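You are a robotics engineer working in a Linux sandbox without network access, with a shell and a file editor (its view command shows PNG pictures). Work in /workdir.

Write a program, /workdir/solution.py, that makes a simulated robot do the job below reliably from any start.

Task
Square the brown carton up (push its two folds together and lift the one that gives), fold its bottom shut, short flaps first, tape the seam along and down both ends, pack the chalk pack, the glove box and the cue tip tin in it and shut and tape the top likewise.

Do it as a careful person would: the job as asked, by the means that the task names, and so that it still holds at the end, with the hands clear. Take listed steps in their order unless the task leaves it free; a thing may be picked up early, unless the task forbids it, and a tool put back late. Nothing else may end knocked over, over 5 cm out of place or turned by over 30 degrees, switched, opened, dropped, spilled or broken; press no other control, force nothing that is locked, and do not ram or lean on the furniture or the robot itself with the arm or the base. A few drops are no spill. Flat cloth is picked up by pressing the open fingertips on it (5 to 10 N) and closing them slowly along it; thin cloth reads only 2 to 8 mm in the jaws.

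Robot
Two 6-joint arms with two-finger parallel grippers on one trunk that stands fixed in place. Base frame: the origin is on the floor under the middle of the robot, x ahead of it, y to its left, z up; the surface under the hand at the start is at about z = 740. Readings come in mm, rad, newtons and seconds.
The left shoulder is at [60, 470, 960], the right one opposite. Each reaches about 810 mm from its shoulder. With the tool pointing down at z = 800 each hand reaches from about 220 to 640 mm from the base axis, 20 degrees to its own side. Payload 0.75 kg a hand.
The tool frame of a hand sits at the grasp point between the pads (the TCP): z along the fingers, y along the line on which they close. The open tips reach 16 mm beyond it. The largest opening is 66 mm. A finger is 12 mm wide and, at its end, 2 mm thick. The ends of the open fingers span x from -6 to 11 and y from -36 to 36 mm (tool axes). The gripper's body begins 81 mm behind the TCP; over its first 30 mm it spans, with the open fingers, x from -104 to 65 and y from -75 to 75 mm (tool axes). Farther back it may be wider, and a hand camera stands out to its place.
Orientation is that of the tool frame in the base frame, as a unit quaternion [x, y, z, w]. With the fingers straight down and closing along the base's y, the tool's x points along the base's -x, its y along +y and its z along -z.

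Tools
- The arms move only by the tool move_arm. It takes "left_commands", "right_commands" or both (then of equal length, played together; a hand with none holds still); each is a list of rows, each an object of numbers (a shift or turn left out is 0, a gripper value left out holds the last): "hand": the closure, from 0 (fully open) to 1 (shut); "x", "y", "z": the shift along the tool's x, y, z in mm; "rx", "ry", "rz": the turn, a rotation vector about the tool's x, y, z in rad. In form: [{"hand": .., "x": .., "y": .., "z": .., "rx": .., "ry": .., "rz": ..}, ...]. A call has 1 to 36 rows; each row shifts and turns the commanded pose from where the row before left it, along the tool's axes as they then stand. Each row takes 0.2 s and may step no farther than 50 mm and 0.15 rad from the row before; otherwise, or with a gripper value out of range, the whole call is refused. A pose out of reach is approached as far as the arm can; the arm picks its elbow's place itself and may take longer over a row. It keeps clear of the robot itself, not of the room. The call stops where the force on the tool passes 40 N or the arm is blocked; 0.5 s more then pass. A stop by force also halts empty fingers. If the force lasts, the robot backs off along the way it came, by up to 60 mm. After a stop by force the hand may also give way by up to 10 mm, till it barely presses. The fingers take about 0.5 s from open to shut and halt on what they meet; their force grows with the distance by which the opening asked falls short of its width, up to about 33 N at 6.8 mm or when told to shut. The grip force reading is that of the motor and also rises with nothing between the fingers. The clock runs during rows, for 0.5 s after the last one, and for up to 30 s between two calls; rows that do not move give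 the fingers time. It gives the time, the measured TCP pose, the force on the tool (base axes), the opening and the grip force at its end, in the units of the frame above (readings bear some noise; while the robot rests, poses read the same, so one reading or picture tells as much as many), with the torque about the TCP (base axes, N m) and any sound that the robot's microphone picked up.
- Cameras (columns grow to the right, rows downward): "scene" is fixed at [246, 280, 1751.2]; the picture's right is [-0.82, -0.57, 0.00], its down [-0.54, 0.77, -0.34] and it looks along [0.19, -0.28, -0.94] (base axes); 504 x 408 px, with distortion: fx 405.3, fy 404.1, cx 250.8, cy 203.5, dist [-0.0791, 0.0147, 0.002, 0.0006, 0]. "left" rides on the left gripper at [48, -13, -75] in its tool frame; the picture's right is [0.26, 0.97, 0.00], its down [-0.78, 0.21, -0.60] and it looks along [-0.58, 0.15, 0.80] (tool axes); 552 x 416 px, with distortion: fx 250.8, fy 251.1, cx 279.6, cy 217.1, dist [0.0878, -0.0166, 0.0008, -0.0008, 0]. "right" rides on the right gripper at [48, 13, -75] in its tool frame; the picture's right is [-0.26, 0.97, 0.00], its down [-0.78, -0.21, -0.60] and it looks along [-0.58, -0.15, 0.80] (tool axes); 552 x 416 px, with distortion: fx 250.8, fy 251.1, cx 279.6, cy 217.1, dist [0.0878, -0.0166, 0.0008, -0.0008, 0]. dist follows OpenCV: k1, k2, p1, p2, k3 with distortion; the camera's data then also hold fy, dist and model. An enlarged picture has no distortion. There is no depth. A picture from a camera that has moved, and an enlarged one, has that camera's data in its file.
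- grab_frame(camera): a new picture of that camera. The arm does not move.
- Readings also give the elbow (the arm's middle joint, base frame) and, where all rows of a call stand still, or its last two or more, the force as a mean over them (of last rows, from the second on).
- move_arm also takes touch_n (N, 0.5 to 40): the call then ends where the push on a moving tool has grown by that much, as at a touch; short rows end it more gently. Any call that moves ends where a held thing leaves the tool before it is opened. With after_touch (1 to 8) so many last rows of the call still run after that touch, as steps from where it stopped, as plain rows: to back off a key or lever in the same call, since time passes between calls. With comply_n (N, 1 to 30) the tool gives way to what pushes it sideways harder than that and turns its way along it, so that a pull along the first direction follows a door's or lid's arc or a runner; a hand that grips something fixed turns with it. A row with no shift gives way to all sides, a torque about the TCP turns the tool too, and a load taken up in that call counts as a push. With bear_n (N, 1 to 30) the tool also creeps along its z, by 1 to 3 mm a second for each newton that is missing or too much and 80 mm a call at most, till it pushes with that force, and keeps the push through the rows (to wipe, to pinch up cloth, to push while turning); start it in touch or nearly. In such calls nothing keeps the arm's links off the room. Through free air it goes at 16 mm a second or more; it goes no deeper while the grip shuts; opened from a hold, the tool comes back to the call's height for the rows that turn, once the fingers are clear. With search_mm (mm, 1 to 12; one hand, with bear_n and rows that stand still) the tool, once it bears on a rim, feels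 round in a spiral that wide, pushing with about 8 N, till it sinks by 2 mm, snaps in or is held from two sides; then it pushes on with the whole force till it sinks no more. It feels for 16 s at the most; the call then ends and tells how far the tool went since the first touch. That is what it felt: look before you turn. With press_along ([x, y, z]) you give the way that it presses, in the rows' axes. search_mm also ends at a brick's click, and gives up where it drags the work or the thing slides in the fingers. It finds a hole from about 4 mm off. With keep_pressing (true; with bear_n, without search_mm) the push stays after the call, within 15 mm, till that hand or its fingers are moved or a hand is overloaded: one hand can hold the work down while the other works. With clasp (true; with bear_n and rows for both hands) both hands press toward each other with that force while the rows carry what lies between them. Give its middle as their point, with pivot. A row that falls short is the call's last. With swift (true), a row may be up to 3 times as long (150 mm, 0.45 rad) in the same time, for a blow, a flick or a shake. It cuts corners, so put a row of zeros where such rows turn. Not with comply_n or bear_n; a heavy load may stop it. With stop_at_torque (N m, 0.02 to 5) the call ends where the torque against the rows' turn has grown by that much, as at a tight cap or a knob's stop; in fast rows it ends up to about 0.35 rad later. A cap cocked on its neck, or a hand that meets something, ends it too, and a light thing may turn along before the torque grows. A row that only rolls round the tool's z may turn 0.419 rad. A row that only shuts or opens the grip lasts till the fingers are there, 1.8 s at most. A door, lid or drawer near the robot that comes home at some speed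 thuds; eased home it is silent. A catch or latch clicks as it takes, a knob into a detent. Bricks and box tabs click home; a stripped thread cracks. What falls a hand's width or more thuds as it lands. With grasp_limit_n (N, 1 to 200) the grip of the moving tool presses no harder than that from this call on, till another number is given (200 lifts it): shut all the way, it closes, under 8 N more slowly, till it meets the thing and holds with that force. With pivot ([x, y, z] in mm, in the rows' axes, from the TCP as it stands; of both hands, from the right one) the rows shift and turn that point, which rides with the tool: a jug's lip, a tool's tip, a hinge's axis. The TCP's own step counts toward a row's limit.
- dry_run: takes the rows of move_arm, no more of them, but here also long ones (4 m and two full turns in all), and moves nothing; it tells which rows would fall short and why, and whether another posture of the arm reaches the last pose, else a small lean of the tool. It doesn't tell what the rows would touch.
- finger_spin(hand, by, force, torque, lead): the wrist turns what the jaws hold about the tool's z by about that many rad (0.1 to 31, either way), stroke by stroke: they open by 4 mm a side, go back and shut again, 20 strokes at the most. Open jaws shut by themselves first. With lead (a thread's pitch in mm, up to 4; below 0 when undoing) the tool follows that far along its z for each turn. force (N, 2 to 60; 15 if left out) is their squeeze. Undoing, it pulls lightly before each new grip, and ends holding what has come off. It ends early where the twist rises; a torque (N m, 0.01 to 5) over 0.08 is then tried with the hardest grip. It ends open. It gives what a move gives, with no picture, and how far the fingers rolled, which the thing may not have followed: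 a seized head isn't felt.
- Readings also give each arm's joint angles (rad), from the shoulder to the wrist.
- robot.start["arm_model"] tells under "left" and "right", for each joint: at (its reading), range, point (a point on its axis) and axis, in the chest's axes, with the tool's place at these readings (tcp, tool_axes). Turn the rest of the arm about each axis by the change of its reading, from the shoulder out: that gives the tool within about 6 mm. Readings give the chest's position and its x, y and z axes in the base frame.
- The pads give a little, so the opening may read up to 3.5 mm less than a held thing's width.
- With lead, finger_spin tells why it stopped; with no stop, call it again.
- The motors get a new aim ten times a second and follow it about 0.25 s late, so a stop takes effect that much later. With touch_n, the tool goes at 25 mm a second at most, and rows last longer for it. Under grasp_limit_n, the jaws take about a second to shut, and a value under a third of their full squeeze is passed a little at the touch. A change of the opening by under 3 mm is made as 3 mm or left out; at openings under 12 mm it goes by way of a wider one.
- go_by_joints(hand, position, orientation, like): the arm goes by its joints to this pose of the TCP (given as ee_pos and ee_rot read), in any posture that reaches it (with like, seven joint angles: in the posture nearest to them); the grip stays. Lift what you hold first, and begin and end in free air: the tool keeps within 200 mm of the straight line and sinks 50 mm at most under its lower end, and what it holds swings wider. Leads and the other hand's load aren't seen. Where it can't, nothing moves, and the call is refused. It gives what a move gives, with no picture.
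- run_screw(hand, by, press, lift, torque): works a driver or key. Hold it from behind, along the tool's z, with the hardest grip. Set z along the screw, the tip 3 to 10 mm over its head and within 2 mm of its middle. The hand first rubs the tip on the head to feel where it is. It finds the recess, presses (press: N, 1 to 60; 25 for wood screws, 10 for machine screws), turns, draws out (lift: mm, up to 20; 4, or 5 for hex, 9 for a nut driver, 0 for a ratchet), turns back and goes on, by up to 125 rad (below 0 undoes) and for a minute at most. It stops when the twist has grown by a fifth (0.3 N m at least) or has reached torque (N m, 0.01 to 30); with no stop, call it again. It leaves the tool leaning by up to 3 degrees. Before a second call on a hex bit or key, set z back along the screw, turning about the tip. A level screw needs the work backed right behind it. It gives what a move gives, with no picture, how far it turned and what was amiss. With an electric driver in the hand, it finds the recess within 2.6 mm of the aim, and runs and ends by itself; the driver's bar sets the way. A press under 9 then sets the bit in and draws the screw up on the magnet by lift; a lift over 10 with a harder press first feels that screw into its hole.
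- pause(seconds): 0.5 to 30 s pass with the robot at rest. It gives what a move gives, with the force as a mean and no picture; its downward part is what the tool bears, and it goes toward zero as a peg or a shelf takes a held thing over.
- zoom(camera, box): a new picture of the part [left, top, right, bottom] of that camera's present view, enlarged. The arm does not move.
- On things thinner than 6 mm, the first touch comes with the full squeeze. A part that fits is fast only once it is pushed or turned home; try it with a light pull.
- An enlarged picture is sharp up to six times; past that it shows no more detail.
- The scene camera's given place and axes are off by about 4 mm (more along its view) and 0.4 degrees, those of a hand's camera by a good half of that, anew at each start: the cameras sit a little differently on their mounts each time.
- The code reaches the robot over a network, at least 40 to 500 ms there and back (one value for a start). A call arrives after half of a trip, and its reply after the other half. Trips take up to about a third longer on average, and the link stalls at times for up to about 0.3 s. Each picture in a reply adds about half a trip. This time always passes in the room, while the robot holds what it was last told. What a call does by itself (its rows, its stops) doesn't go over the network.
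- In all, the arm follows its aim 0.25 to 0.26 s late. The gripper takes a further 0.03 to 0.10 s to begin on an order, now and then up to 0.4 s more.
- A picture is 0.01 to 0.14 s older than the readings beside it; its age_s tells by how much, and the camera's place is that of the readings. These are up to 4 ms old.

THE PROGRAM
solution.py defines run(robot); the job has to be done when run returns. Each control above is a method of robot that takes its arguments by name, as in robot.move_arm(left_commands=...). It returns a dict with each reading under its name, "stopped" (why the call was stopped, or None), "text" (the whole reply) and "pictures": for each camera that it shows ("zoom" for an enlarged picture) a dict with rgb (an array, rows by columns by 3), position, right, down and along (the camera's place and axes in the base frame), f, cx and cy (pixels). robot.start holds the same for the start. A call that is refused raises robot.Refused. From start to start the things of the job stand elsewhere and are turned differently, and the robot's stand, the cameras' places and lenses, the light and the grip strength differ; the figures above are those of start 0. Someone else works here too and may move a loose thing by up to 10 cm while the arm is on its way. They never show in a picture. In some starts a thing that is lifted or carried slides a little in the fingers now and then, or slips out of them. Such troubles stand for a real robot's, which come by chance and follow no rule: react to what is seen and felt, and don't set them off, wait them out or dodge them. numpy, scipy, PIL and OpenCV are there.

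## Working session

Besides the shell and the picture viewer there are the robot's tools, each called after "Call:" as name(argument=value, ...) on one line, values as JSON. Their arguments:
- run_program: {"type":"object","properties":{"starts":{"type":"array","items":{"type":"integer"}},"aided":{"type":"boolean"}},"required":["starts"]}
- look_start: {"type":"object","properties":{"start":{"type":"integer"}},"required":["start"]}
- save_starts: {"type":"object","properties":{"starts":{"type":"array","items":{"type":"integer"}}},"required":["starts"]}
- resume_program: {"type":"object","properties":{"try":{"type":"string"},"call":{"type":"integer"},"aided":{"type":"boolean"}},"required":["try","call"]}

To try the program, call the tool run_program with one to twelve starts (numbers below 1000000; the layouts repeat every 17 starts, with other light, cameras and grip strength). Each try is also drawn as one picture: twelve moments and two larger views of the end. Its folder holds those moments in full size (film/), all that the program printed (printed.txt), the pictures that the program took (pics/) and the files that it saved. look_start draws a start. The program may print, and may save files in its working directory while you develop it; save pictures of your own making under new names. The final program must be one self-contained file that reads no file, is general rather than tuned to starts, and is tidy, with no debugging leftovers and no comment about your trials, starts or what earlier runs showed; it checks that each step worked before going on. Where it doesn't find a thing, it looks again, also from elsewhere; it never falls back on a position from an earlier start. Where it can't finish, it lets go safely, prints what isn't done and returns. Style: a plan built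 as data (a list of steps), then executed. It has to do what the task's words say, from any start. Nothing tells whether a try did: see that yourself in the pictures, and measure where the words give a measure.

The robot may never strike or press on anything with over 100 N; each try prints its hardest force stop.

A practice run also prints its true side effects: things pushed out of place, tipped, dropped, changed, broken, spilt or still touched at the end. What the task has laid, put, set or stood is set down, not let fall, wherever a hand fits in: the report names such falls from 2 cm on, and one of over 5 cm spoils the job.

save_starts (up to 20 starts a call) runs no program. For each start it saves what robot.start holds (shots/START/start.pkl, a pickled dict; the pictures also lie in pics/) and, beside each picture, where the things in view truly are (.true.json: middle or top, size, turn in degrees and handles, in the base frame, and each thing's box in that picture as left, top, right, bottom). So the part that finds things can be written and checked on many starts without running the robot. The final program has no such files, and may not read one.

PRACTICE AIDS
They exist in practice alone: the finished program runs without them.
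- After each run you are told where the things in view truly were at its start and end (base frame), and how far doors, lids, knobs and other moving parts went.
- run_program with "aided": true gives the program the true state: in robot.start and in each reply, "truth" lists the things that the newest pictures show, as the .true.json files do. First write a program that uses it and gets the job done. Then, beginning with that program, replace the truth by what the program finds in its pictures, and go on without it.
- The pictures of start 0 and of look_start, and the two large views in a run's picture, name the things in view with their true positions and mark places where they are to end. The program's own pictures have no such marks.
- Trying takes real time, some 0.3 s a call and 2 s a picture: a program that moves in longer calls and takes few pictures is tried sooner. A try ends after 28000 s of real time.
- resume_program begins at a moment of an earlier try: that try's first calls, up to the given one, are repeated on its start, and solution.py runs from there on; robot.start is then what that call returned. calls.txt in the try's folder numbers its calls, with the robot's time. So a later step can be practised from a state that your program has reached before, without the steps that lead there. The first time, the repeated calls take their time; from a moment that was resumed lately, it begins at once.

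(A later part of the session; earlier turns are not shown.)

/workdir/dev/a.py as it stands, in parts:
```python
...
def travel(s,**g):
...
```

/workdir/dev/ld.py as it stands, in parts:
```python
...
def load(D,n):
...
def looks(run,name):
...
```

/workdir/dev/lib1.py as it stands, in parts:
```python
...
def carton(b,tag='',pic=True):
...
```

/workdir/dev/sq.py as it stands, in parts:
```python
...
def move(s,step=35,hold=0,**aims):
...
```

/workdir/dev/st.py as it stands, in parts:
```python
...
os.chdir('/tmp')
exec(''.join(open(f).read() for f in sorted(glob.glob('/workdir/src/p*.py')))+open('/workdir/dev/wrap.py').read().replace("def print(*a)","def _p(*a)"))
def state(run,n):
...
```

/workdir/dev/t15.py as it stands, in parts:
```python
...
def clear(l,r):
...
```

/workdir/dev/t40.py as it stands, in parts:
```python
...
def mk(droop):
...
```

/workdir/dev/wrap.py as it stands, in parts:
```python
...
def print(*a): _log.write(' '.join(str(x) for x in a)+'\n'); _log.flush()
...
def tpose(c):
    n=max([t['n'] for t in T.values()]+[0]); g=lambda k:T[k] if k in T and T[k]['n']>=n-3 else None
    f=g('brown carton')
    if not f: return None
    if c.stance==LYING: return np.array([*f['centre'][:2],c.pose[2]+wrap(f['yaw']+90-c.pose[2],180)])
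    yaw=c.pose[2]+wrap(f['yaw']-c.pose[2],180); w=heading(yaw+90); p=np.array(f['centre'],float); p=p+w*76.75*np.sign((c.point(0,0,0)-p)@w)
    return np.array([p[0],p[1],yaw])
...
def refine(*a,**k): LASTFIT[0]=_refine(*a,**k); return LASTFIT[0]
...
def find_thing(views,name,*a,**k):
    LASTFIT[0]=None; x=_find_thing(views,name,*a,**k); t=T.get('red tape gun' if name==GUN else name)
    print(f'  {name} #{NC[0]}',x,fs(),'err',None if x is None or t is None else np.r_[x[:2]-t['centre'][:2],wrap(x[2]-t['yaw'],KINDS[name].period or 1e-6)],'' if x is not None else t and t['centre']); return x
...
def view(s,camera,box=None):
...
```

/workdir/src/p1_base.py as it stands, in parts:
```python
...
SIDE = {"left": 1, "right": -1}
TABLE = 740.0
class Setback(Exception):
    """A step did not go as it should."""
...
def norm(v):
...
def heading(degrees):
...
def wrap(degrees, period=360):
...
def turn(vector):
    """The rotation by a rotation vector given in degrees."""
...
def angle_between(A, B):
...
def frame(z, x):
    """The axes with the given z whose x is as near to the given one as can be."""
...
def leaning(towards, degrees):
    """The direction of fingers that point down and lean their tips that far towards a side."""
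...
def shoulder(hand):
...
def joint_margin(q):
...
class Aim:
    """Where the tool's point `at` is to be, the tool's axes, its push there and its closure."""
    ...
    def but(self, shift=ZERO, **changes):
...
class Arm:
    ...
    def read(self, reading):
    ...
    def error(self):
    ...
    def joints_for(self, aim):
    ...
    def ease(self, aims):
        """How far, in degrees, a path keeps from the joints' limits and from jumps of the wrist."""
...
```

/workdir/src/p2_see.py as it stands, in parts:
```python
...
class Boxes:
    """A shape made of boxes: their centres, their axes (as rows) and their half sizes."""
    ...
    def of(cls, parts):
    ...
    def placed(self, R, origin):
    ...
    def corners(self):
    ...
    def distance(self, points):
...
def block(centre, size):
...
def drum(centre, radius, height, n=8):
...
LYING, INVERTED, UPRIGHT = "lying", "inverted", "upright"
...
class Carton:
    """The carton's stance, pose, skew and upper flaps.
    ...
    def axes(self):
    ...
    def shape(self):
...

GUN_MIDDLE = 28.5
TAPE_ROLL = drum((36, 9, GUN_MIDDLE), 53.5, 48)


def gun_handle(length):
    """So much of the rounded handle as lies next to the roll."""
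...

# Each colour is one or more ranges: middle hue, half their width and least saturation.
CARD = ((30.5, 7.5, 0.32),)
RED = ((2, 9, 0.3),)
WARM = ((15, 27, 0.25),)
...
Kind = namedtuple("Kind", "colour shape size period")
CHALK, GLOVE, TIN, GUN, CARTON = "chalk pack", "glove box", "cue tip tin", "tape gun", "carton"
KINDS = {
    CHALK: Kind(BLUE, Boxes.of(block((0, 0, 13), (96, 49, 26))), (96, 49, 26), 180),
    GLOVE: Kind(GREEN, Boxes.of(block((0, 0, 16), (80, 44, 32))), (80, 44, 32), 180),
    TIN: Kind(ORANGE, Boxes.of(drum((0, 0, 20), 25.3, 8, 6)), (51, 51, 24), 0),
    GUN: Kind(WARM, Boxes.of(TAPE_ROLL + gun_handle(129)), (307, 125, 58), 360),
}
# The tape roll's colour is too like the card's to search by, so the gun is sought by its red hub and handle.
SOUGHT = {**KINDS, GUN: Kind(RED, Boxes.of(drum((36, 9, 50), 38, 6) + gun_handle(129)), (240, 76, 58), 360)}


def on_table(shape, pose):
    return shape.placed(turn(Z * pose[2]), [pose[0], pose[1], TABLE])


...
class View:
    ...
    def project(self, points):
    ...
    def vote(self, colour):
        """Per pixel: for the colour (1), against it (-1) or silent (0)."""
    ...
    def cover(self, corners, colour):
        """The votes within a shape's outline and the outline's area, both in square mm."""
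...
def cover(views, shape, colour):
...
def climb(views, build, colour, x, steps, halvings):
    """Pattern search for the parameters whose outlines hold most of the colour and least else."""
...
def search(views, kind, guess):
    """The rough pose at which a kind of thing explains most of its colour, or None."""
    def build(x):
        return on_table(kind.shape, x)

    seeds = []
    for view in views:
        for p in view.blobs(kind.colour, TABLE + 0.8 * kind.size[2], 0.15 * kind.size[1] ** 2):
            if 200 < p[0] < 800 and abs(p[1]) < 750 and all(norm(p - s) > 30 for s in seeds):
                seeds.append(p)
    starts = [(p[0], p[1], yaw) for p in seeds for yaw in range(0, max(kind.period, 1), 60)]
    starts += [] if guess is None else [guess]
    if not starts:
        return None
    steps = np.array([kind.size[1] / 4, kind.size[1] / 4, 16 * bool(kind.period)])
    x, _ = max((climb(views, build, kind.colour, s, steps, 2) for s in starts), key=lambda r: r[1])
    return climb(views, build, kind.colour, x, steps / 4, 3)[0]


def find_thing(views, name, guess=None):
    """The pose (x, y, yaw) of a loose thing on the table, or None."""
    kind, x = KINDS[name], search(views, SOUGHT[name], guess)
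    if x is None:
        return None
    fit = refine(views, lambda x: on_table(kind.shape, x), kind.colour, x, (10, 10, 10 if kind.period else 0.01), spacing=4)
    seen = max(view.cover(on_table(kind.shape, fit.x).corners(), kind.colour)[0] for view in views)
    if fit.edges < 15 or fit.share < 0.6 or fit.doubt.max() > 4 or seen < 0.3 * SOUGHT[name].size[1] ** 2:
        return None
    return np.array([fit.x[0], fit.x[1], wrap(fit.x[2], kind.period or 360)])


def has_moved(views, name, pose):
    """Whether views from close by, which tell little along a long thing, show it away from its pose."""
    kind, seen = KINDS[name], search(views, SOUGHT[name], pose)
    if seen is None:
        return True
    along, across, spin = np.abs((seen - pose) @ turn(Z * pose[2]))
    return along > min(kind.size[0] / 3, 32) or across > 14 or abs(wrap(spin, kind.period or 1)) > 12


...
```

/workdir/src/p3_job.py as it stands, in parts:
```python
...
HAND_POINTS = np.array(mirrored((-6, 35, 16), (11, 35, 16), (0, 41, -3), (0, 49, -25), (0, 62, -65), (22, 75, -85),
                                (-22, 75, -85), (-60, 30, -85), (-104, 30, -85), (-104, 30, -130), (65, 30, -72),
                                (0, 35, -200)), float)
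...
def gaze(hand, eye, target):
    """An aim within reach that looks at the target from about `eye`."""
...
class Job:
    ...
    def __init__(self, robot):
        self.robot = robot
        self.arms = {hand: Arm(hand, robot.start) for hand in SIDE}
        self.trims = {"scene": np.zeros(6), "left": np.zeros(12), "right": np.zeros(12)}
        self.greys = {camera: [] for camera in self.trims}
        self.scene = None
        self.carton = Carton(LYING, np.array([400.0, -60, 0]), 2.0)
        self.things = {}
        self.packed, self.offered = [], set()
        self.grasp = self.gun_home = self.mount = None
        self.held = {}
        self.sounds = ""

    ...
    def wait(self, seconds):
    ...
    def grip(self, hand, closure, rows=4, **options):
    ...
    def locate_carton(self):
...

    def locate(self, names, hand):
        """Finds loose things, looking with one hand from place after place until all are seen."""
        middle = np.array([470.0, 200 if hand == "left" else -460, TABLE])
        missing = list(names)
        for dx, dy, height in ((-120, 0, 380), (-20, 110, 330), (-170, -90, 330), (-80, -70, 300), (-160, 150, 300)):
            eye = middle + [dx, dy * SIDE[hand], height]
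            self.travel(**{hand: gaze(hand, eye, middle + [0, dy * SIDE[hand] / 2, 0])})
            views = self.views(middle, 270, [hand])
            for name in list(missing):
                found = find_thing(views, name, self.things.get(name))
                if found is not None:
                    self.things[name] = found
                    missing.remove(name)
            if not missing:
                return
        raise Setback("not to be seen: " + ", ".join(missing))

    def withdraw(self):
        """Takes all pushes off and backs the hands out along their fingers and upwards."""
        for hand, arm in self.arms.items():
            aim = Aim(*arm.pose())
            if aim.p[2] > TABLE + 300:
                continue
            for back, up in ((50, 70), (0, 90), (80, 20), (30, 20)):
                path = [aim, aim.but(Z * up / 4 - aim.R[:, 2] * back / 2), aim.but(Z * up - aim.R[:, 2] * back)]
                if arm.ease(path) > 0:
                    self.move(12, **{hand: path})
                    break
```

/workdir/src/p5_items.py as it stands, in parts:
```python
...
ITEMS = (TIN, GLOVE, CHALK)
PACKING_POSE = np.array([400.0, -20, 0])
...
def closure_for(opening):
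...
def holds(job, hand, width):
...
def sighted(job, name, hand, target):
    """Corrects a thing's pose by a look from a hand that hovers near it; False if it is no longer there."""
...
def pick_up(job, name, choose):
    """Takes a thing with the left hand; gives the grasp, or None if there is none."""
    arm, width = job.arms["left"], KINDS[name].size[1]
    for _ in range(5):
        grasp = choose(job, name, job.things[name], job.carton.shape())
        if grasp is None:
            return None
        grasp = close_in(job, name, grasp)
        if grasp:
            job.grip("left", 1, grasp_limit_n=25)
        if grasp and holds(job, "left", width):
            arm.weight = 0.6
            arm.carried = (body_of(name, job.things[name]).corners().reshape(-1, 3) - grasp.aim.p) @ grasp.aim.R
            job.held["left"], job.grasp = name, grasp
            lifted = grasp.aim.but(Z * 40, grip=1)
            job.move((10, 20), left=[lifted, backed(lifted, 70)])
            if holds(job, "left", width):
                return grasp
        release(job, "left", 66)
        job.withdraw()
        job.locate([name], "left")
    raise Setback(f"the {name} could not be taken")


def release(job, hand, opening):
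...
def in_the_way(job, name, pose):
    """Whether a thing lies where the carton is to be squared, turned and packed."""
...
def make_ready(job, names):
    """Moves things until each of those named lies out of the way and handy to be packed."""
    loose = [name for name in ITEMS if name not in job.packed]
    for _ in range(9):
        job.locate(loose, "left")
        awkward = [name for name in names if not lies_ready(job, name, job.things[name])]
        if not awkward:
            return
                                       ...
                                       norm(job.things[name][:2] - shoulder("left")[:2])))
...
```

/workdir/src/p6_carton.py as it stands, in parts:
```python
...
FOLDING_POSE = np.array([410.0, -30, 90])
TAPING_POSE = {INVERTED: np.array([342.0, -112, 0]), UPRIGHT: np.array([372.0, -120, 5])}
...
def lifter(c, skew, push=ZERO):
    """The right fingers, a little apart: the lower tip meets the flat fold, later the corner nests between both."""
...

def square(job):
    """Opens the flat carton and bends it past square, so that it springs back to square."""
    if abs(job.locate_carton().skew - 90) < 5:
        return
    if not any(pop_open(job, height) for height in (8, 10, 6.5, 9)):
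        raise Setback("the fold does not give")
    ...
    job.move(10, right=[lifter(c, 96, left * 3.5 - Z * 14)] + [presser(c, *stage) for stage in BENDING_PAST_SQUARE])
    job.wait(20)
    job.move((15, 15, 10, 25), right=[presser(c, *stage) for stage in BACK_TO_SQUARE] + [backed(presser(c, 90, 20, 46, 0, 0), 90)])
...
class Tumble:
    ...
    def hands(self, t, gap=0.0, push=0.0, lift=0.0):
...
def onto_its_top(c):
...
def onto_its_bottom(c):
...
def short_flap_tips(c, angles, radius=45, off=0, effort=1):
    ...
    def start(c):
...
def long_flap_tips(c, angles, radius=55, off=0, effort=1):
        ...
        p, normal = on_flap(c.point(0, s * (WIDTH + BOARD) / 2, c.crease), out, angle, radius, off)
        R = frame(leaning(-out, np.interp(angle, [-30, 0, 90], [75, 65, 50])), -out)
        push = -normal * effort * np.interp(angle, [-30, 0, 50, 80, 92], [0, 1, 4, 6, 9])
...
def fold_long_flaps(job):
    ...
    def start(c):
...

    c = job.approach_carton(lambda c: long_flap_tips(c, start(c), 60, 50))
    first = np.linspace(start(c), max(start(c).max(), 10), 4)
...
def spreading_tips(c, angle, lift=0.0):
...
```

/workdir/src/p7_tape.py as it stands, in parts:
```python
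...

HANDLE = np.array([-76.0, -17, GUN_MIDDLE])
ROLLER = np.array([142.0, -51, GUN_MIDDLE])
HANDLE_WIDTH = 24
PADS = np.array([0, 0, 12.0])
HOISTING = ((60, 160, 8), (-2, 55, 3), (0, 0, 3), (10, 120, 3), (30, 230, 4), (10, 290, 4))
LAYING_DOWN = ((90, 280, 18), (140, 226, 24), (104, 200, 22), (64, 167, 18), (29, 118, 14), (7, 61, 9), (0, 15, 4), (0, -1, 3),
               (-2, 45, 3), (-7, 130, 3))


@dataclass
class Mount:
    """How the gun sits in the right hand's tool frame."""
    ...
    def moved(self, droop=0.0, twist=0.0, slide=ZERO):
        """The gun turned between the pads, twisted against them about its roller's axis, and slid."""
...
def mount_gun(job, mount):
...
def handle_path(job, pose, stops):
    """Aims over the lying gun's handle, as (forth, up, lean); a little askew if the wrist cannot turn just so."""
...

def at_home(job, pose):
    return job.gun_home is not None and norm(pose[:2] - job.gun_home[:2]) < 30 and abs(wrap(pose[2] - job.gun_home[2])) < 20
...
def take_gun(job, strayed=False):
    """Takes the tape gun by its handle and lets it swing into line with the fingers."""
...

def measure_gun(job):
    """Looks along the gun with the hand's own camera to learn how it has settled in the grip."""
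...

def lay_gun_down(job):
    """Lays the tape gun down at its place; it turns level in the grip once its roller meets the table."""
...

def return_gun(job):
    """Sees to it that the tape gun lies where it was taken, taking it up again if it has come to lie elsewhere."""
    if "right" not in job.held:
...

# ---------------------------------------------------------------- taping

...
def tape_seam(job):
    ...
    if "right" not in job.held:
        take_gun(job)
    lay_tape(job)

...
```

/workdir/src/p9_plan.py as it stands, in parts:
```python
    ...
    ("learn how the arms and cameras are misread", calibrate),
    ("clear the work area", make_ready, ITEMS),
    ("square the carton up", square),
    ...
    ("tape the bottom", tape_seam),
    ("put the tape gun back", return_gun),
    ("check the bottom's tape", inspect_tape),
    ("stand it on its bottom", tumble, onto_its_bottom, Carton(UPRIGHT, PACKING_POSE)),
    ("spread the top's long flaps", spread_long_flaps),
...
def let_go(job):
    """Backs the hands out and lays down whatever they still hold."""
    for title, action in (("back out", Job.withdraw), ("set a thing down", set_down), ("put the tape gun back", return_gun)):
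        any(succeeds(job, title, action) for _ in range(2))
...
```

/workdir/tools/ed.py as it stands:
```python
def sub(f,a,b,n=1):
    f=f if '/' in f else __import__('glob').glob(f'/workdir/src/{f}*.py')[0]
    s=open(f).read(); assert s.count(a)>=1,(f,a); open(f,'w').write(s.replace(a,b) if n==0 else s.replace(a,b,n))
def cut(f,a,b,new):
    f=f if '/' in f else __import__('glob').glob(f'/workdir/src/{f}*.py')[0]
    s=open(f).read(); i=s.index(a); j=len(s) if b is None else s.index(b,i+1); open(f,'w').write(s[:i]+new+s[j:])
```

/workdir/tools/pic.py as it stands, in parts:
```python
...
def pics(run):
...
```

View /tmp/m.png

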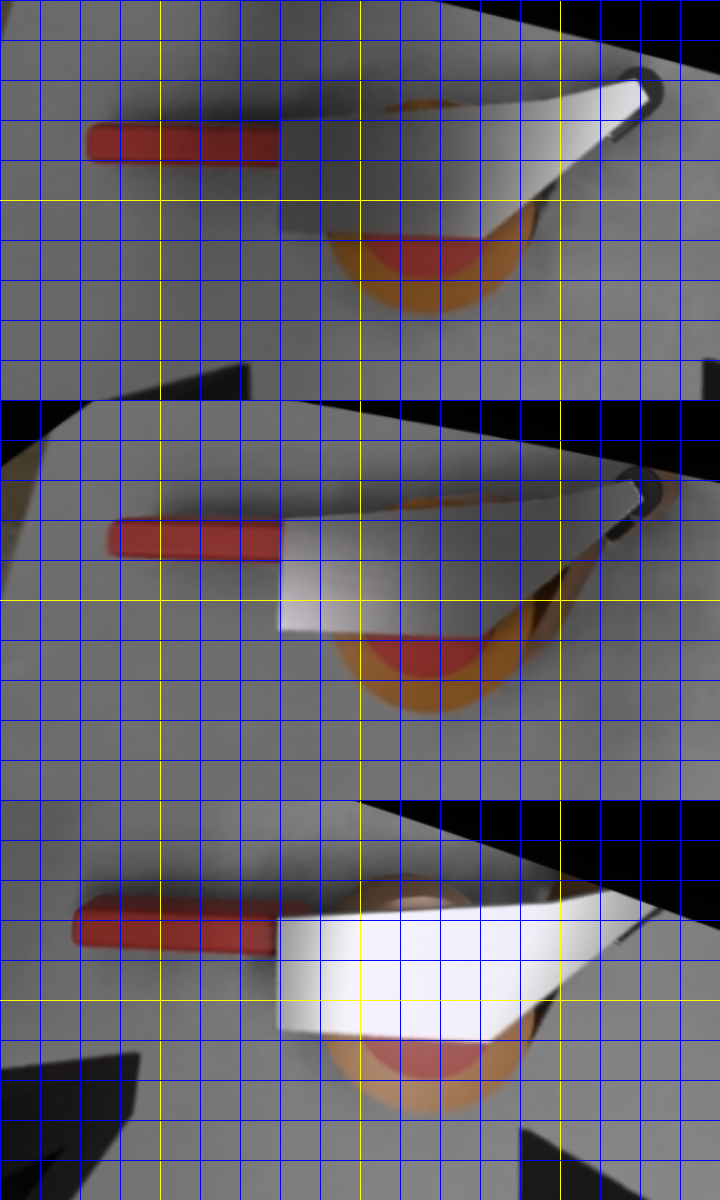

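```bash
cd /workdir; cat > dev/t52.py <<'E'
exec(open('/workdir/dev/t40.py').read().split("if __name__")[0])
def low(aims,tag):
    extra=np.array([[0,0,-200],[35,0,-200],[-35,0,-200],[0,0,-240]])
    P=np.vstack([a.tcp+np.vstack([HAND_POINTS,extra])@a.R.T for a in aims]); k=P[:,2]<TABLE+58+20
    print(tag,'none' if not k.any() else (P[k].min(0),P[k].max(0)))
for pose in ((451,-91,0),(424,-120,5),(351,-115,23),(481,-165,-11),(424,-90,-24),(419,-65,14)):
    c=Carton(LYING,np.array(pose,float)); t=onto_its_top(c)
    low([t.hands(0,45,lift=50)['right'],t.hands(0,22)['right']]+[t.hands(x)['right'] for x in np.linspace(0,1,10)]+[t.hands(1,25)['right'],t.hands(1,70,lift=60)['right']],f'top {pose}')
c=Carton(INVERTED,TAPING_POSE[INVERTED]); t=onto_its_bottom(c)
low([t.hands(0,45,lift=50)['right'],t.hands(0,22)['right']]+[t.hands(x)['right'] for x in np.linspace(0,1,20)]+[t.hands(1,25)['right'],t.hands(1,70,lift=60)['right']],'bottom')
c=Carton(UPRIGHT,TAPING_POSE[UPRIGHT])
low([long_flap_tips(c,a,60,o)['right'] for a,o in ((-35,50),(-5,50),(-35,0),(0,0),(50,0),(92,0))],'long')
c=Carton(UPRIGHT,FOLDING_POSE)
low([short_flap_tips(c,a,55,o)['left'] for a,o in ((-5,40),(0,0),(90,0))],'short')
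c=Carton(LYING,np.array([400.,0,0]),2.0)
low([lifter(c,2).but(Z*55-Y*15),lifter(c,2).but(-Y*9),lifter(c,20),lifter(c,40)],'lift (fold at -260)')
j=mk(75)
for p in ((380,-450,1030),(340,-450,1040),(420,-450,1020)):
  for yaw in (0,45,90,-45,-90,135,-135):
    a=Aim(np.array(p,float),frame(leaning(heading(yaw),-30),heading(yaw)),at=PADS); q=j.arms['right'].joints_for(a); print(p,yaw,np.degrees(q),round(joint_margin(q)))
E
python3 dev/t52.py
```

```text
top (451, -91, 0) (array([ 390., -326.,  784.]), array([ 484., -207.,  817.]))
top (424, -120, 5) (array([ 390., -357.,  784.]), array([ 468., -224.,  817.]))
top (351, -115, 23) (array([ 390., -346.,  784.]), array([ 463., -209.,  817.]))
top (481, -165, -11) (array([ 390., -400.,  784.]), array([ 491., -224.,  817.]))
top (424, -90, -24) (array([ 294., -314.,  784.]), array([ 441., -209.,  817.]))
top (419, -65, 14) (array([ 390., -302.,  784.]), array([ 497., -169.,  817.]))
bottom (array([ 312., -426.,  752.]), array([475., -97., 817.]))
long (array([ 363., -444.,  784.]), array([ 430., -355.,  812.]))
short none
lift (fold at -260) (array([ 380., -369.,  739.]), array([ 424., -208.,  816.]))
(380, -450, 1030) 0 [   3.   13.   81.    1.  115. -177.] -2
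(380, -450, 1030) 45 [ 14.   9.  87. -16. 109. 147.] 17
(380, -450, 1030) 90 [ 21.  -2. 102. -28.  92. 113.] 34
(380, -450, 1030) -45 [  -8.    8.   89.   18.  107. -141.] 19
(380, -450, 1030) -90 [ -15.   -5.  104.   29.   89. -108.] 37
(380, -450, 1030) 135 [ 21. -17. 117. -29.  70.  74.] 56
(380, -450, 1030) -135 [-13. -20. 119.  28.  66. -66.] 59
(340, -450, 1040) 0 [   3.    5.   90.    2.  114. -177.] -2
(340, -450, 1040) 45 [ 15.   2.  95. -15. 109. 148.] 17
(340, -450, 1040) 90 [ 24.  -9. 107. -27.  95. 115.] 31
(340, -450, 1040) -45 [  -9.    0.   97.   18.  107. -142.] 19
(340, -450, 1040) -90 [ -17.  -12.  110.   29.   91. -109.] 35
(340, -450, 1040) 135 [ 25. -25. 121. -29.  74.  76.] 52
(340, -450, 1040) -135 [-15. -28. 123.  27.  70. -66.] 55
(420, -450, 1020) 0 [   2.   22.   71.    1.  117. -177.] -2
(420, -450, 1020) 45 [ 12.  17.  78. -17. 110. 145.] 16
(420, -450, 1020) 90 [ 19.   5.  95. -28.  91. 111.] 35
(420, -450, 1020) -45 [  -7.   16.   80.   19.  108. -140.] 18
(420, -450, 1020) -90 [ -13.    3.   97.   29.   88. -107.] 38
(420, -450, 1020) 135 [ 18. -10. 112. -29.  66.  73.] 60
(420, -450, 1020) -135 [-11. -12. 114.  28.  63. -65.] 57
```

```bash
cd /workdir; cat > dev/t53.py <<'E'
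exec(open('/workdir/dev/t40.py').read().split("if __name__")[0])
extra=np.array([[x,y,z] for x,y in ((-104,30),(-104,-30),(-104,0),(-60,0),(65,0)) for z in (-81,-105,-130)]+[[35,0,-200],[-35,0,-200],[-35,0,-160]],float)
def pts(aims): return np.vstack([a.tcp+np.vstack([HAND_POINTS,extra])@a.R.T for a in aims])
S={}
c=Carton(INVERTED,TAPING_POSE[INVERTED]); t=onto_its_bottom(c)
S['bottom']=pts([t.hands(0,45,lift=50)['right'],t.hands(0,22)['right']]+[t.hands(x,lift=12)['right'] for x in np.linspace(0,1,20)]+[t.hands(1,25)['right'],t.hands(1,70,lift=60)['right']])
c=Carton(UPRIGHT,TAPING_POSE[UPRIGHT])
for f in (-35,-25): S[f'long{f}']=pts([long_flap_tips(c,a,r,o)['right'] for a,r,o in ((f,60,50),(f,58,25),(f,55,0),(0,55,0),(50,55,0),(92,55,0))])
c=Carton(UPRIGHT,PACKING_POSE)
S['spread']=pts([spreading_tips(c,a)['right'] for a in (16,0,-30,-64)])
G={0:(444,-497,14),1:(423,-438,-12),2:(584,-486,27),3:(434,-463,5),4:(483,-450,1),5:(500,-472,26),6:(484,-463,5),7:(435,-427,1),9:(520,-360,0),10:(450,-455,19),11:(449,-411,-9),12:(453,-510,-3),16:(537,-455,-11)}
for k,g in G.items():
    sh=on_table(KINDS[GUN].shape,g); print(k,g,round(sh.corners()[...,1].max()),{n:round(sh.distance(P)) for n,P in S.items()})
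for n,P in S.items(): k=P[:,2]<TABLE+58+10; print(n,P[k].min(0) if k.any() else None,P[k].max(0) if k.any() else None)
E
python3 dev/t53.py; grep -A1 "== 15" runs/07[89]_*/log.txt | grep carton | cut -c1-110
```

```text
0 (444, -497, 14) -425 {'bottom': 83, 'long-35': 8, 'long-25': 23, 'spread': 210}
1 (423, -438, -12) -382 {'bottom': 33, 'long-35': -4, 'long-25': 8, 'spread': 177}
2 (584, -486, 27) -407 {'bottom': 167, 'long-35': 118, 'long-25': 124, 'spread': 250}
3 (434, -463, 5) -397 {'bottom': 62, 'long-35': 1, 'long-25': 14, 'spread': 188}
4 (483, -450, 1) -387 {'bottom': 48, 'long-35': 19, 'long-25': 35, 'spread': 193}
5 (500, -472, 26) -394 {'bottom': 109, 'long-35': 44, 'long-25': 49, 'spread': 201}
6 (484, -463, 5) -397 {'bottom': 65, 'long-35': 35, 'long-25': 42, 'spread': 200}
7 (435, -427, 1) -364 {'bottom': 35, 'long-35': -4, 'long-25': 7, 'spread': 166}
9 (520, -360, 0) -298 {'bottom': 15, 'long-35': 3, 'long-25': 16, 'spread': 163}
10 (450, -455, 19) -381 {'bottom': 72, 'long-35': 3, 'long-25': 14, 'spread': 179}
11 (449, -411, -9) -353 {'bottom': 30, 'long-35': 4, 'long-25': 11, 'spread': 163}
12 (453, -510, -3) -449 {'bottom': 91, 'long-35': 34, 'long-25': 41, 'spread': 231}
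16 (537, -455, -11) -398 {'bottom': 56, 'long-35': 12, 'long-25': 30, 'spread': 218}
bottom [ 312. -374.  752.] [ 475. -102.  808.]
long-35 [ 362. -444.  783.] [ 430. -348.  808.]
long-25 [ 364. -418.  799.] [ 428. -366.  808.]
spread None None
runs/078_start0/log.txt-  carton #394 [407.5 -20.9  89.6  89.5 -27.3  84.  -26.   84. ] n343 s0.97 d1.2  err [
runs/078_start15/log.txt-  carton #400 [406.2 -30.5  89.6  87.4 -26.8  87.  -25.5  87. ] n362 s0.99 d1.1  err 
runs/078_start16/log.txt-  carton #479 [406.  -27.2  89.4  87.4 -23.1  90.  -25.2  87. ] n357 s0.98 d1.1  err 
runs/078_start7/log.txt-  carton #418 [404.5 -30.3  89.2  87.5 -21.5  87.  -22.7  84. ] n322 s0.91 d1.2  err [
runs/078_start8/log.txt-  carton #493 [405.5 -34.3  89.4  88.5 -22.9  87.  -26.3  87. ] n311 s0.97 d1.2  err [
runs/079_start13/log.txt-  carton #398 [409.3 -23.   91.   87.4 -27.   87.  -28.4  87. ] n347 s1.00 d1.1  err 
runs/079_start4/log.txt-  carton #394 [405.  -29.   89.9  87.9 -24.1  87.  -25.7  87. ] n350 s0.98 d1.1  err [
runs/079_start5/log.txt-  carton #404 [405.7 -31.5  90.2  87.6 -22.5  87.  -27.9  87. ] n276 s0.96 d1.1  err [
```

```bash
cd /workdir; grep -hE "^ *tape gun #" runs/*_start14/log.txt runs/*_start9/log.txt | head -3; cat > dev/t54.py <<'E'
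exec(open('/workdir/dev/t40.py').read().split("if __name__")[0])
def pts(aims): return np.vstack([a.tcp+HAND_POINTS@a.R.T for a in aims])
G={0:(444,-497,14),1:(423,-438,-12),2:(584,-486,27),3:(434,-463,5),4:(483,-450,1),5:(500,-472,26),6:(484,-463,5),7:(435,-427,1),9:(520,-360,0),10:(450,-455,19),11:(449,-411,-9),12:(453,-510,-3),16:(537,-455,-11)}
C={0:(453,-30,-1),1:(384,-36,-3),2:(438,-87,5),3:(405,-55,0),4:(424,-56,-24),5:(424,-86,2),6:(455,-55,0),7:(344,-6,2),9:(419,-29,14),10:(336,-50,12),11:(427,-50,10),12:(478,-128,-11),16:(413,-84,24)}
for k,g in G.items():
    sh=on_table(KINDS[GUN].shape,g); c=Carton(LYING,np.array(C[k],float),2.0)
    print(k,g,round(sh.corners()[...,1].max()),'flat',round(c.shape().distance(sh.corners().reshape(-1,3))),'hand',round(sh.distance(pts([lifter(c,2).but(-c.axes[1]*9),lifter(c,2).but(Z*55-c.axes[1]*15),lifter(c,2).but(Z*28-c.axes[1]*12)]))))
E
python3 dev/t54.py
```

```text
  tape gun #210 [ 545.5 -498.7  -10.1] n179 s0.78 d1.4 err [-0.5  1.3 -0.1] 
  tape gun #213 [ 553.6 -500.3   -9.3] n98 s0.78 d1.3 err [ 7.6 -0.3  0.7] 
  tape gun #202 [ 545.5 -498.6  -10. ] n184 s0.80 d1.4 err [-0.5  1.4 -0. ] 
0 (444, -497, 14) -425 flat 134 hand 34
1 (423, -438, -12) -382 flat 85 hand 32
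2 (584, -486, 27) -407 flat 78 hand 43
3 (434, -463, 5) -397 flat 83 hand 21
4 (483, -450, 1) -387 flat 75 hand 73
5 (500, -472, 26) -394 flat 55 hand 26
6 (484, -463, 5) -397 flat 83 hand 21
7 (435, -427, 1) -364 flat 105 hand 51
9 (520, -360, 0) -298 flat 32 hand 4
10 (450, -455, 19) -381 flat 93 hand 21
11 (449, -411, -9) -353 flat 48 hand -2
12 (453, -510, -3) -449 flat 54 hand 22
16 (537, -455, -11) -398 flat 62 hand 9
```

```bash
cd /workdir; cp -r src src_ctx11; python3 - <<'E'
exec(open('tools/ed.py').read())
sub('p2','''GUN_MIDDLE = 28.5
''','''GUN_MIDDLE = 28.5
HANDLE = np.array([-76.0, -17, GUN_MIDDLE])
''')
sub('p2','''

# Each colour is one''','''

def upturned(parts):
    """Parts of the gun turned over about the line on which the fingers close on its handle."""
    return Boxes.of(parts).placed(turn(Y * 180), HANDLE * [2, 0, 2] - Z * 1.5)


# Each colour is one''')
sub('p2','''CHALK, GLOVE, TIN, GUN, CARTON = "chalk pack", "glove box", "cue tip tin", "tape gun", "carton"''',
'''CHALK, GLOVE, TIN, GUN, UPTURNED_GUN = "chalk pack", "glove box", "cue tip tin", "tape gun", "upturned tape gun"''')
cut('p2','''}
# The tape roll's colour''','''

def on_table''','''    UPTURNED_GUN: Kind(WARM, upturned(TAPE_ROLL + gun_handle(129)), (307, 125, 58), 360),
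}
# The tape roll's colour is too like the card's to search by, so the gun is sought by what shows of its red hub and handle.
SOUGHT = {
    **KINDS,
    GUN: Kind(RED, Boxes.of(drum((36, 9, 50), 38, 6) + gun_handle(129)), (240, 76, 58), 360),
    UPTURNED_GUN: Kind(RED, upturned(block((36, 33, 5), (44, 22, 4)) + block((-98, -17, GUN_MIDDLE), (110, 24, 26))), (240, 66, 58), 360),
}
''')
sub('p2','''"""The rough pose at which a kind of thing explains most of its colour, or None."""''','''"""The rough pose at which a kind of thing explains most of its colour, or None, and how much it explains."""''')
sub('p2','''    if not starts:
        return None
''','''    if not starts:
        return None, 0.0
''')
sub('p2','''steps / 4, 3)[0]''','''steps / 4, 3)''')
cut('p2','''    kind, x = KINDS[name], search(views''','''        return None
    return np.array([fit.x[0]''','''    kind, sought = KINDS[name], SOUGHT[name]
    x, _ = search(views, sought, guess)
    if x is None:
        return None
    fit = refine(views, lambda x: on_table(kind.shape, x), kind.colour, x, (10, 10, 10 if kind.period else 0.01), spacing=4)
    seen = max(view.cover(on_table(sought.shape, fit.x).corners(), sought.colour)[0] for view in views)
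    if fit.edges < 15 or fit.share < 0.6 or fit.doubt.max() > 4 or seen < 0.3 * sought.size[1] ** 2:
''')
sub('p2','''KINDS[name], search(views, SOUGHT[name], pose)
''','''KINDS[name], search(views, SOUGHT[name], pose)[0]
''')
cut('p3','''    def locate(self, names, hand):''','''    def withdraw''','''    def surveys(self, hand):
        """Views of one hand's side of the table, from place after place."""
        middle = np.array([470.0, 200 if hand == "left" else -460, TABLE])
        for dx, dy, height in ((-120, 0, 380), (-20, 110, 330), (-170, -90, 330), (-80, -70, 300), (-160, 150, 300), (-60, -200, 380)):
            eye = middle + [dx, dy * SIDE[hand], height]
            self.travel(**{hand: gaze(hand, eye, middle + [0, dy * SIDE[hand] / 2, 0])})
            yield self.views(middle, 270, [hand])

    def locate(self, names):
        """Finds things that are to be packed, looking until all are seen."""
        missing = list(names)
        for views in self.surveys("left"):
            for name in list(missing):
                found = find_thing(views, name, self.things.get(name))
                if found is not None:
                    self.things[name] = found
                    missing.remove(name)
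            if not missing:
                return
        raise Setback("not to be seen: " + ", ".join(missing))

''')
sub('p3','self.grasp = self.gun_home = self.mount = None','self.grasp = self.mount = self.gun_home = self.gun_rest = None')
sub('p5','job.locate([name], "left")','job.locate([name])')
sub('p5','job.locate(loose, "left")','job.locate(loose)')
sub('p7','''HANDLE = np.array([-76.0, -17, GUN_MIDDLE])
''','')
sub('p7','''               (-2, 45, 3), (-7, 130, 3))
''','''               (-2, 45, 3), (-7, 130, 3))
RIGHTING = Aim(np.array([380.0, -450, 1030]), frame(leaning(Y, -30), Y), at=PADS)
''')
cut('p7','def at_home(job, pose):','def measure_gun(job):','''def lies_at(pose, place):
    return norm(pose[:2] - place[:2]) < 30 and abs(wrap(pose[2] - place[2])) < 20


def locate_gun(job):
    """Finds the tape gun and tells which way up it lies. Where someone else has put it is its home from then on."""
    for views in job.surveys("right"):
        name = max((GUN, UPTURNED_GUN), key=lambda name: search(views, SOUGHT[name], job.things.get(name))[1])
        pose = find_thing(views, name, job.things.get(name))
        if pose is not None:
            if job.gun_home is None or job.gun_rest is not None and not lies_at(pose, job.gun_rest):
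                job.gun_home = job.gun_rest = pose
            job.things[name] = pose
            return name
    raise Setback("the tape gun is not to be seen")


def reach_for_gun(job):
    """Brings the open fingers round the gun's handle, looking twice on the way; tells which way up it lies."""
    for _ in range(4):
        name = locate_gun(job)
        pose = job.things[name]
        job.travel(right=handle_path(job, pose, HOISTING)[0].but(grip=closure_for(55)))
        hover = job.arms["right"].aim
        if sighted(job, name, "right", hover.p):
            job.move(25, 2, right=handle_path(job, pose, HOISTING)[1].but(grip=None))
            if not has_moved(job.views(hover.p, 200, ["right"]), name, pose):
                job.things[name] = pose
                job.move(8, 2, right=handle_path(job, pose, HOISTING)[2].but(grip=None))
                return name
            job.move(25, right=hover)
    raise Setback("the tape gun does not stay put")


def grasp_gun(job):
    """Takes the lying gun lightly by its handle; tells which way up it lies."""
    name, arm = reach_for_gun(job), job.arms["right"]
    miss = arm.aim.R.T @ arm.error() * [1, 0, 1]
    job.gun_rest = None
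    job.grip("right", 1, 7, grasp_limit_n=16)
    if not holds(job, "right", HANDLE_WIDTH):
        release(job, "right", 55)
        raise Setback("the tape gun's handle is not between the fingers")
    axes = arm.aim.R.T @ frame(Z, arm.aim.R[:, 0])
    mount_gun(job, Mount(axes, PADS - axes @ HANDLE - miss).moved(72))
    return name


def hoist_gun(job, name):
    """Lifts the gun till it has swung into line with the fingers, an upturned one by the far side, and grips it hard."""
    job.move(20, right=handle_path(job, job.things[name], HOISTING)[3:])
    if name == UPTURNED_GUN:
        job.travel(right=RIGHTING)
    job.grip("right", 1, 3, grasp_limit_n=200)


''')
cut('p7','def lay_gun_down(job):','''# ---------------------------------------------------------------- taping''','''def lay_gun_down(job, place, lifted=True):
    """Lays the gun down at a place, or slides it there; lifted, it turns level in the grip once its roller meets the table."""
    hover, *arc, aim, near, clear = handle_path(job, place, LAYING_DOWN)
    if lifted:
        job.travel(right=hover)
    job.move(15, right=arc if lifted else arc[-1])
    job.arms["right"].weight = 0.0
    job.move(6, 2, right=aim)
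    release(job, "right", 55)
    job.move((10, 25), right=[near.but(grip=None), clear.but(grip=None)])


def gun_room(job, pose):
    """How far the gun, lying there, keeps from where the right hand works on the carton."""
    gun, c = on_table(KINDS[GUN].shape, pose), job.carton
    aim = lifter(c, c.skew).but(-c.axes[1] * 10)
    at_fold = gun.distance(aim.tcp + HAND_POINTS @ aim.R.T) if c.stance == LYING else np.inf
    return min(at_fold, -330 - gun.corners()[..., 1].max())


def gun_home(job):
    return job.gun_home


def gun_aside(job):
    """The gun's home or, if that is in the way, a place to the right of it."""
    home, pivot = job.gun_home, shoulder("right") * [1, 1, 0]
    places = [pivot + turn(-Z * angle) @ (home - pivot) - Z * angle for angle in range(8, 30, 3)]
    return home if gun_room(job, home) > GUN_ROOM else max(places, key=lambda place: min(gun_room(job, place), 45))


def put_gun(job, choose):
    """Sees to it that the gun lies at the chosen place, the right way up."""
    arm = job.arms["right"]
    for _ in range(4):
        if "right" in job.held and holds(job, "right", HANDLE_WIDTH):
            lay_gun_down(job, choose(job))
        elif "right" in job.held:
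            release(job, "right", 55)
        if locate_gun(job) == GUN and lies_at(job.things[GUN], choose(job)):
            job.gun_rest = job.things[GUN]
            return
        name, place = grasp_gun(job), choose(job)
        there = handle_path(job, place, LAYING_DOWN)[-4]
        if name == GUN and norm(there.p - arm.aim.p) < 200 and angle_between(there.R, arm.aim.R) < 35 and arm.ease([arm.aim, there]) > 0:
            lay_gun_down(job, place, lifted=False)
        else:
            hoist_gun(job, name)
    raise Setback("the tape gun does not come to its place")


def recover_gun(job):
    """Lays the gun down if it is in the hand, and fetches it if it has strayed."""
    if job.gun_home is not None and job.gun_rest is None:
        put_gun(job, gun_aside)


''')
sub('p7','HANDLE_WIDTH = 24\n','HANDLE_WIDTH = 24\nGUN_ROOM = 16\n')
sub('p7','        take_gun(job)\n    lay_tape','        hoist_gun(job, grasp_gun(job))\n    lay_tape')
sub('p7','        return_gun(job)\n        missing','        put_gun(job, gun_aside)\n        missing')
sub('p6','''def square(job):
    """Opens the flat carton and bends it past square, so that it springs back to square."""
    if abs(job.locate_carton().skew - 90) < 5:
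        return
''','''def clear_work_area(job):
    make_ready(job, ITEMS)
    put_gun(job, gun_aside)


def square(job):
    """Opens the flat carton and bends it past square, so that it springs back to square."""
    if abs(job.locate_carton().skew - 90) < 5:
        return
    if gun_room(job, job.things[GUN]) < GUN_ROOM / 2 or any(in_the_way(job, name, job.things[name]) for name in ITEMS):
        clear_work_area(job)
''')
sub('p6','job.wait(20)','job.wait(12)')
sub('p6','[75, 65, 50]','[68, 63, 50]')
sub('p6','long_flap_tips(c, start(c), 60, 50))','long_flap_tips(c, start(c), 80, 45))')
sub('p9','make_ready, ITEMS)','clear_work_area)')
sub('p9','("put the tape gun back", return_gun),\n    ("check the bottom','("lay the tape gun down", put_gun, gun_aside),\n    ("check the bottom')
sub('p9','''("put the tape gun back", return_gun),
    ("check the top's tape", inspect_tape),
''','''("lay the tape gun down", put_gun, gun_aside),
    ("check the top's tape", inspect_tape),
    ("have the tape gun back in its place", put_gun, gun_home),
''')
sub('p9','("put the tape gun back", return_gun)):','("lay the tape gun down", recover_gun)):')
sub('/workdir/dev/wrap.py',"""t=T.get('red tape gun' if name==GUN else name)""","""t=T.get('red tape gun' if 'gun' in name else name)
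    if t and name==UPTURNED_GUN: t=dict(t,centre=list(np.array(t['centre'])+turn(Z*t['yaw'])@[-152,34,0]),yaw=t['yaw']+180)""")
E
grep -n "CARTON\b" src/*.py | head -3
cat > dev/t55.py <<'E'
exec(open('/workdir/dev/ld.py').read())
import time
def both_(vs,guess=None):
    sc={n:search(vs,SOUGHT[n],guess if n==GUN else None) for n in (GUN,UPTURNED_GUN)}; n=max(sc,key=lambda n:sc[n][1])
    return n,[round(s[1]) for s in sc.values()],find_thing(vs,n)
D=pics('079/13'); t=np.array([426,-540,0])+turn(Z*106)@[-152,34,0]; print('truth',t,106-180)
for n in (215,218,221,224,227):
    t0=time.time(); print(n,*both_([load(D,k) for k in (n-1,n) if k in D]),round(time.time()-t0,1))
for run in ('078/0','078/2','078/7','078/8','078/15','078/16','079/4','079/5'):
    for n,vs,x,t in looks(run,'tape gun'):
        r=both_(vs); print(run,n,r[0],r[1],None if r[2] is None or t is None else r[2]-t)
E
python3 dev/t55.py
```

```text
src/p7_tape.py:195:BESIDE_THE_CARTON = ((80, 0, 10, 0, 0, 0),)
src/p7_tape.py:240:    c = job.approach_carton(lambda c: {"left": straddle(c, 85), "right": roller_aims(job, c, BESIDE_THE_CARTON, -240)[0]})
src/p7_tape.py:261:    job.move(30, right=roller_aims(job, c, PAST_THE_CORNER, -140) + roller_aims(job, c, BESIDE_THE_CARTON, -240))
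truth [ 435.2 -695.5    0. ] -74
215 upturned tape gun [-26, 1776] [ 455.4 -691.6  -76.5] 0.3
218 upturned tape gun [-2202, 2382] [ 399.8 -592.6  105.7] 0.2
221 upturned tape gun [-1740, 871] None 0.2
224 upturned tape gun [0, 1373] [ 405.1 -621.9  103.7] 0.2
227 upturned tape gun [-821, 4162] [ 451.3 -690.9  -77.9] 0.3
078/0 201 tape gun [14204, 4747] [0.2 4.2 1. ]
078/0 204 tape gun [14857, 5266] [-0.6  2.9  1.1]
078/0 207 tape gun [8499, 6711] [0.9 2.  1.1]
078/0 237 tape gun [14219, 5738] [0.8 4.6 0.5]
078/0 424 tape gun [14201, 4784] [0.6 4.5 0.5]
078/0 427 tape gun [14779, 5159] [0.1 3.2 0.6]
078/0 430 tape gun [8355, 6458] [1.  2.1 0.6]
078/0 460 tape gun [14093, 4764] [0.6 4.4 0.6]
078/2 184 tape gun [7027, 1545] [ 3.  -1.4 -0.3]
078/2 187 tape gun [7641, 3267] [ 0.1 -1.6 -0.2]
078/2 190 upturned tape gun [573, 2345] None
078/2 218 tape gun [6942, 1552] [ 3.1 -0.9 -0.2]
078/7 202 tape gun [12842, 4846] [-2.3 -4.8  1.2]
078/7 205 tape gun [13239, 4837] [-2.9 -5.4  1. ]
078/7 208 tape gun [6338, 5268] [  -3.2   -4.9 -768. ]
078/7 236 tape gun [13605, 4708] [-1.2 -5.2  1.2]
078/7 448 tape gun [13667, 4734] [-1.4 -5.3  1.3]
078/7 451 tape gun [13391, 5068] [-2.5 -6.   1.1]
078/7 454 tape gun [6105, 4968] [  -2.    -5.3 -772.9]
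078/7 482 tape gun [13472, 4754] [-1.6 -5.2  1.5]
078/7 485 tape gun [13545, 4738] [  -1.6   -5.3 -772.5]
078/7 488 tape gun [1725, 585] [  -3.2   -4.9 -771.4]
078/7 491 tape gun [13601, 5379] [-0.4 -4.8  1.2]
078/7 494 tape gun [13722, 5005] [-2.7 -6.   1.3]
078/7 497 tape gun [5932, 4836] [  -2.6   -5.6 -772.6]
078/7 509 tape gun [13447, 4786] [-1.3 -4.7  1.6]
078/8 300 tape gun [13276, 6209] [4.5 1.4 0.7]
078/8 303 tape gun [14006, 5131] [3.5 1.4 0.9]
078/8 306 tape gun [6562, 6459] [4.8 0.2 0.7]
078/8 336 tape gun [13357, 6164] [4.6 1.1 1.2]
078/8 523 tape gun [13357, 6119] [4.8 1.  1.2]
078/8 526 tape gun [13983, 4512] [3.7 0.7 1.2]
078/8 529 tape gun [6619, 6384] [ 5.  -0.3  1.1]
078/8 559 tape gun [13208, 5912] [4.6 1.2 0.7]
078/15 204 tape gun [14598, 3790] [ 4.6 -0.3 -0.3]
078/15 207 tape gun [15161, 5404] [ 4.  -0.2 -0.3]
078/15 210 tape gun [6769, 4113] [ 4.2 -3.   0.2]
078/15 240 tape gun [14502, 4640] [ 5.2 -0.8 -0. ]
078/15 430 tape gun [14554, 3781] [ 4.9 -0.8 -0. ]
078/15 433 tape gun [15191, 5424] [ 4.7 -1.   0.7]
078/15 436 tape gun [6460, 3858] [ 5.5 -3.5  0.1]
078/15 466 tape gun [14604, 4179] [ 4.5 -0.3 -0.7]
078/16 201 tape gun [12890, 5650] [ 2.4 -4.   0.4]
078/16 204 tape gun [13791, 5518] [ 1.5 -3.1  0.7]
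078/16 207 tape gun [7776, 7253] [ 2.7 -4.1  0.4]
078/16 235 tape gun [12692, 5508] [ 2.9 -4.2  0.3]
078/16 509 tape gun [12669, 5475] [ 3.2 -3.8  0.3]
078/16 512 tape gun [13818, 5539] [ 1.5 -3.5  0.1]
078/16 515 tape gun [7783, 7280] [ 3.2 -2.5  0.8]
078/16 543 tape gun [12750, 5538] [ 3.2 -4.   0.6]
079/4 201 tape gun [15101, 4665] [-3.2 -1.   0.1]
079/4 204 tape gun [14593, 5857] [-4.4 -1.6  0.1]
079/4 237 tape gun [14693, 4441] [-4.4 -2.2  0.3]
079/4 424 tape gun [14720, 4346] [-4.6 -2.   0.3]
079/4 427 tape gun [14925, 5686] [-4.8 -1.8 -0.3]
079/4 460 tape gun [14611, 5168] [-3.6 -1.5  0.3]
079/5 203 tape gun [11349, 5162] [-0.3 -1.9  1.3]
079/5 206 tape gun [11070, 4230] [-1.3 -2.1  1. ]
079/5 237 tape gun [11306, 5089] [ 0.3 -1.2  1.1]
079/5 439 tape gun [11199, 5159] [-0.  -1.7  1. ]
079/5 442 tape gun [10737, 3987] [-1.  -1.6  0.9]
079/5 473 tape gun [11048, 5180] [-0.7 -2.3  1.3]
```

```bash
cd /workdir; python3 - <<'E'
exec(open('tools/ed.py').read())
sub('/workdir/dev/wrap.py',"[-152,34,0]","[-152,0,0]")
E
cat > dev/t56.py <<'E'
exec(open('/workdir/dev/ld.py').read())
D=pics('079/13'); t=np.array([426,-540,-74])+turn(Z*106)@[-152,0,0]; print('truth',t)
k=SOUGHT[UPTURNED_GUN]; out=[]
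for n in (215,218,221,224,227):
    vs=[load(D,j) for j in (n-1,n) if j in D]
    x,s=search(vs,k,None); x2,s2=climb(vs,lambda x:on_table(k.shape,x),k.colour,t,(4,4,4),3)
    f=[refine(vs,lambda x:on_table(KINDS[UPTURNED_GUN].shape,x),WARM,y,(10,10,10),spacing=4) for y in (x,x2)]
    print(n,x,round(s),x2,round(s2),[(g.x,g.edges,round(g.share,2)) for g in f])
    v=vs[-1]; im=np.clip(v.rgb*130,0,255).astype(np.uint8)[...,::-1].copy(); im[v.vote(RED)>0.5]=(255,0,255)
    for b in v.project(on_table(k.shape,x2).corners()): cv2.polylines(im,[cv2.convexHull(b.astype(np.int32))],True,(0,255,0))
    out.append(im)
out.append(out[0]*0); cv2.imwrite('/tmp/m.png',np.vstack([np.hstack(out[:3]),np.hstack(out[3:])]))
E
python3 dev/t56.py
```

```text
truth [ 467.9 -686.1  -74. ]
215 [ 455.7 -690.6  284. ] 1776 [ 457.9 -689.1  -75. ] 1711 [(array([ 455.4, -691.6,  283.5]), 75, np.float64(0.79)), (array([ 455.4, -691.6,  -76.4]), 76, np.float64(0.79))]
218 [ 399.9 -592.3  105. ] 2382 [ 461.9 -687.1  -74. ] 4047 [(array([ 399.8, -592.6,  105.7]), 39, np.float64(0.64)), (array([ 461.9, -688.5,  -74.3]), 103, np.float64(0.75))]
221 [ 402.3 -622.3  109. ] 871 [ 464.9 -698.1  -74. ] 779 [(array([ 405.2, -625. ,  108.2]), 26, np.float64(0.52)), (array([ 461.7, -692. ,  -74.8]), 127, np.float64(0.73))]
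224 [ 406.8 -619.9  102. ] 1373 [ 463.9 -694.1  -74. ] 1894 [(array([ 405.1, -621.9,  103.7]), 33, np.float64(0.62)), (array([ 461.8, -690.1,  -74.4]), 106, np.float64(0.79))]
227 [ 451.  -688.9  282. ] 4162 [ 456.9 -688.1  -76. ] 3971 [(array([ 451.3, -690.9,  282.1]), 118, np.float64(0.89)), (array([ 451.4, -690.8,  -77.9]), 116, np.float64(0.88))]
```

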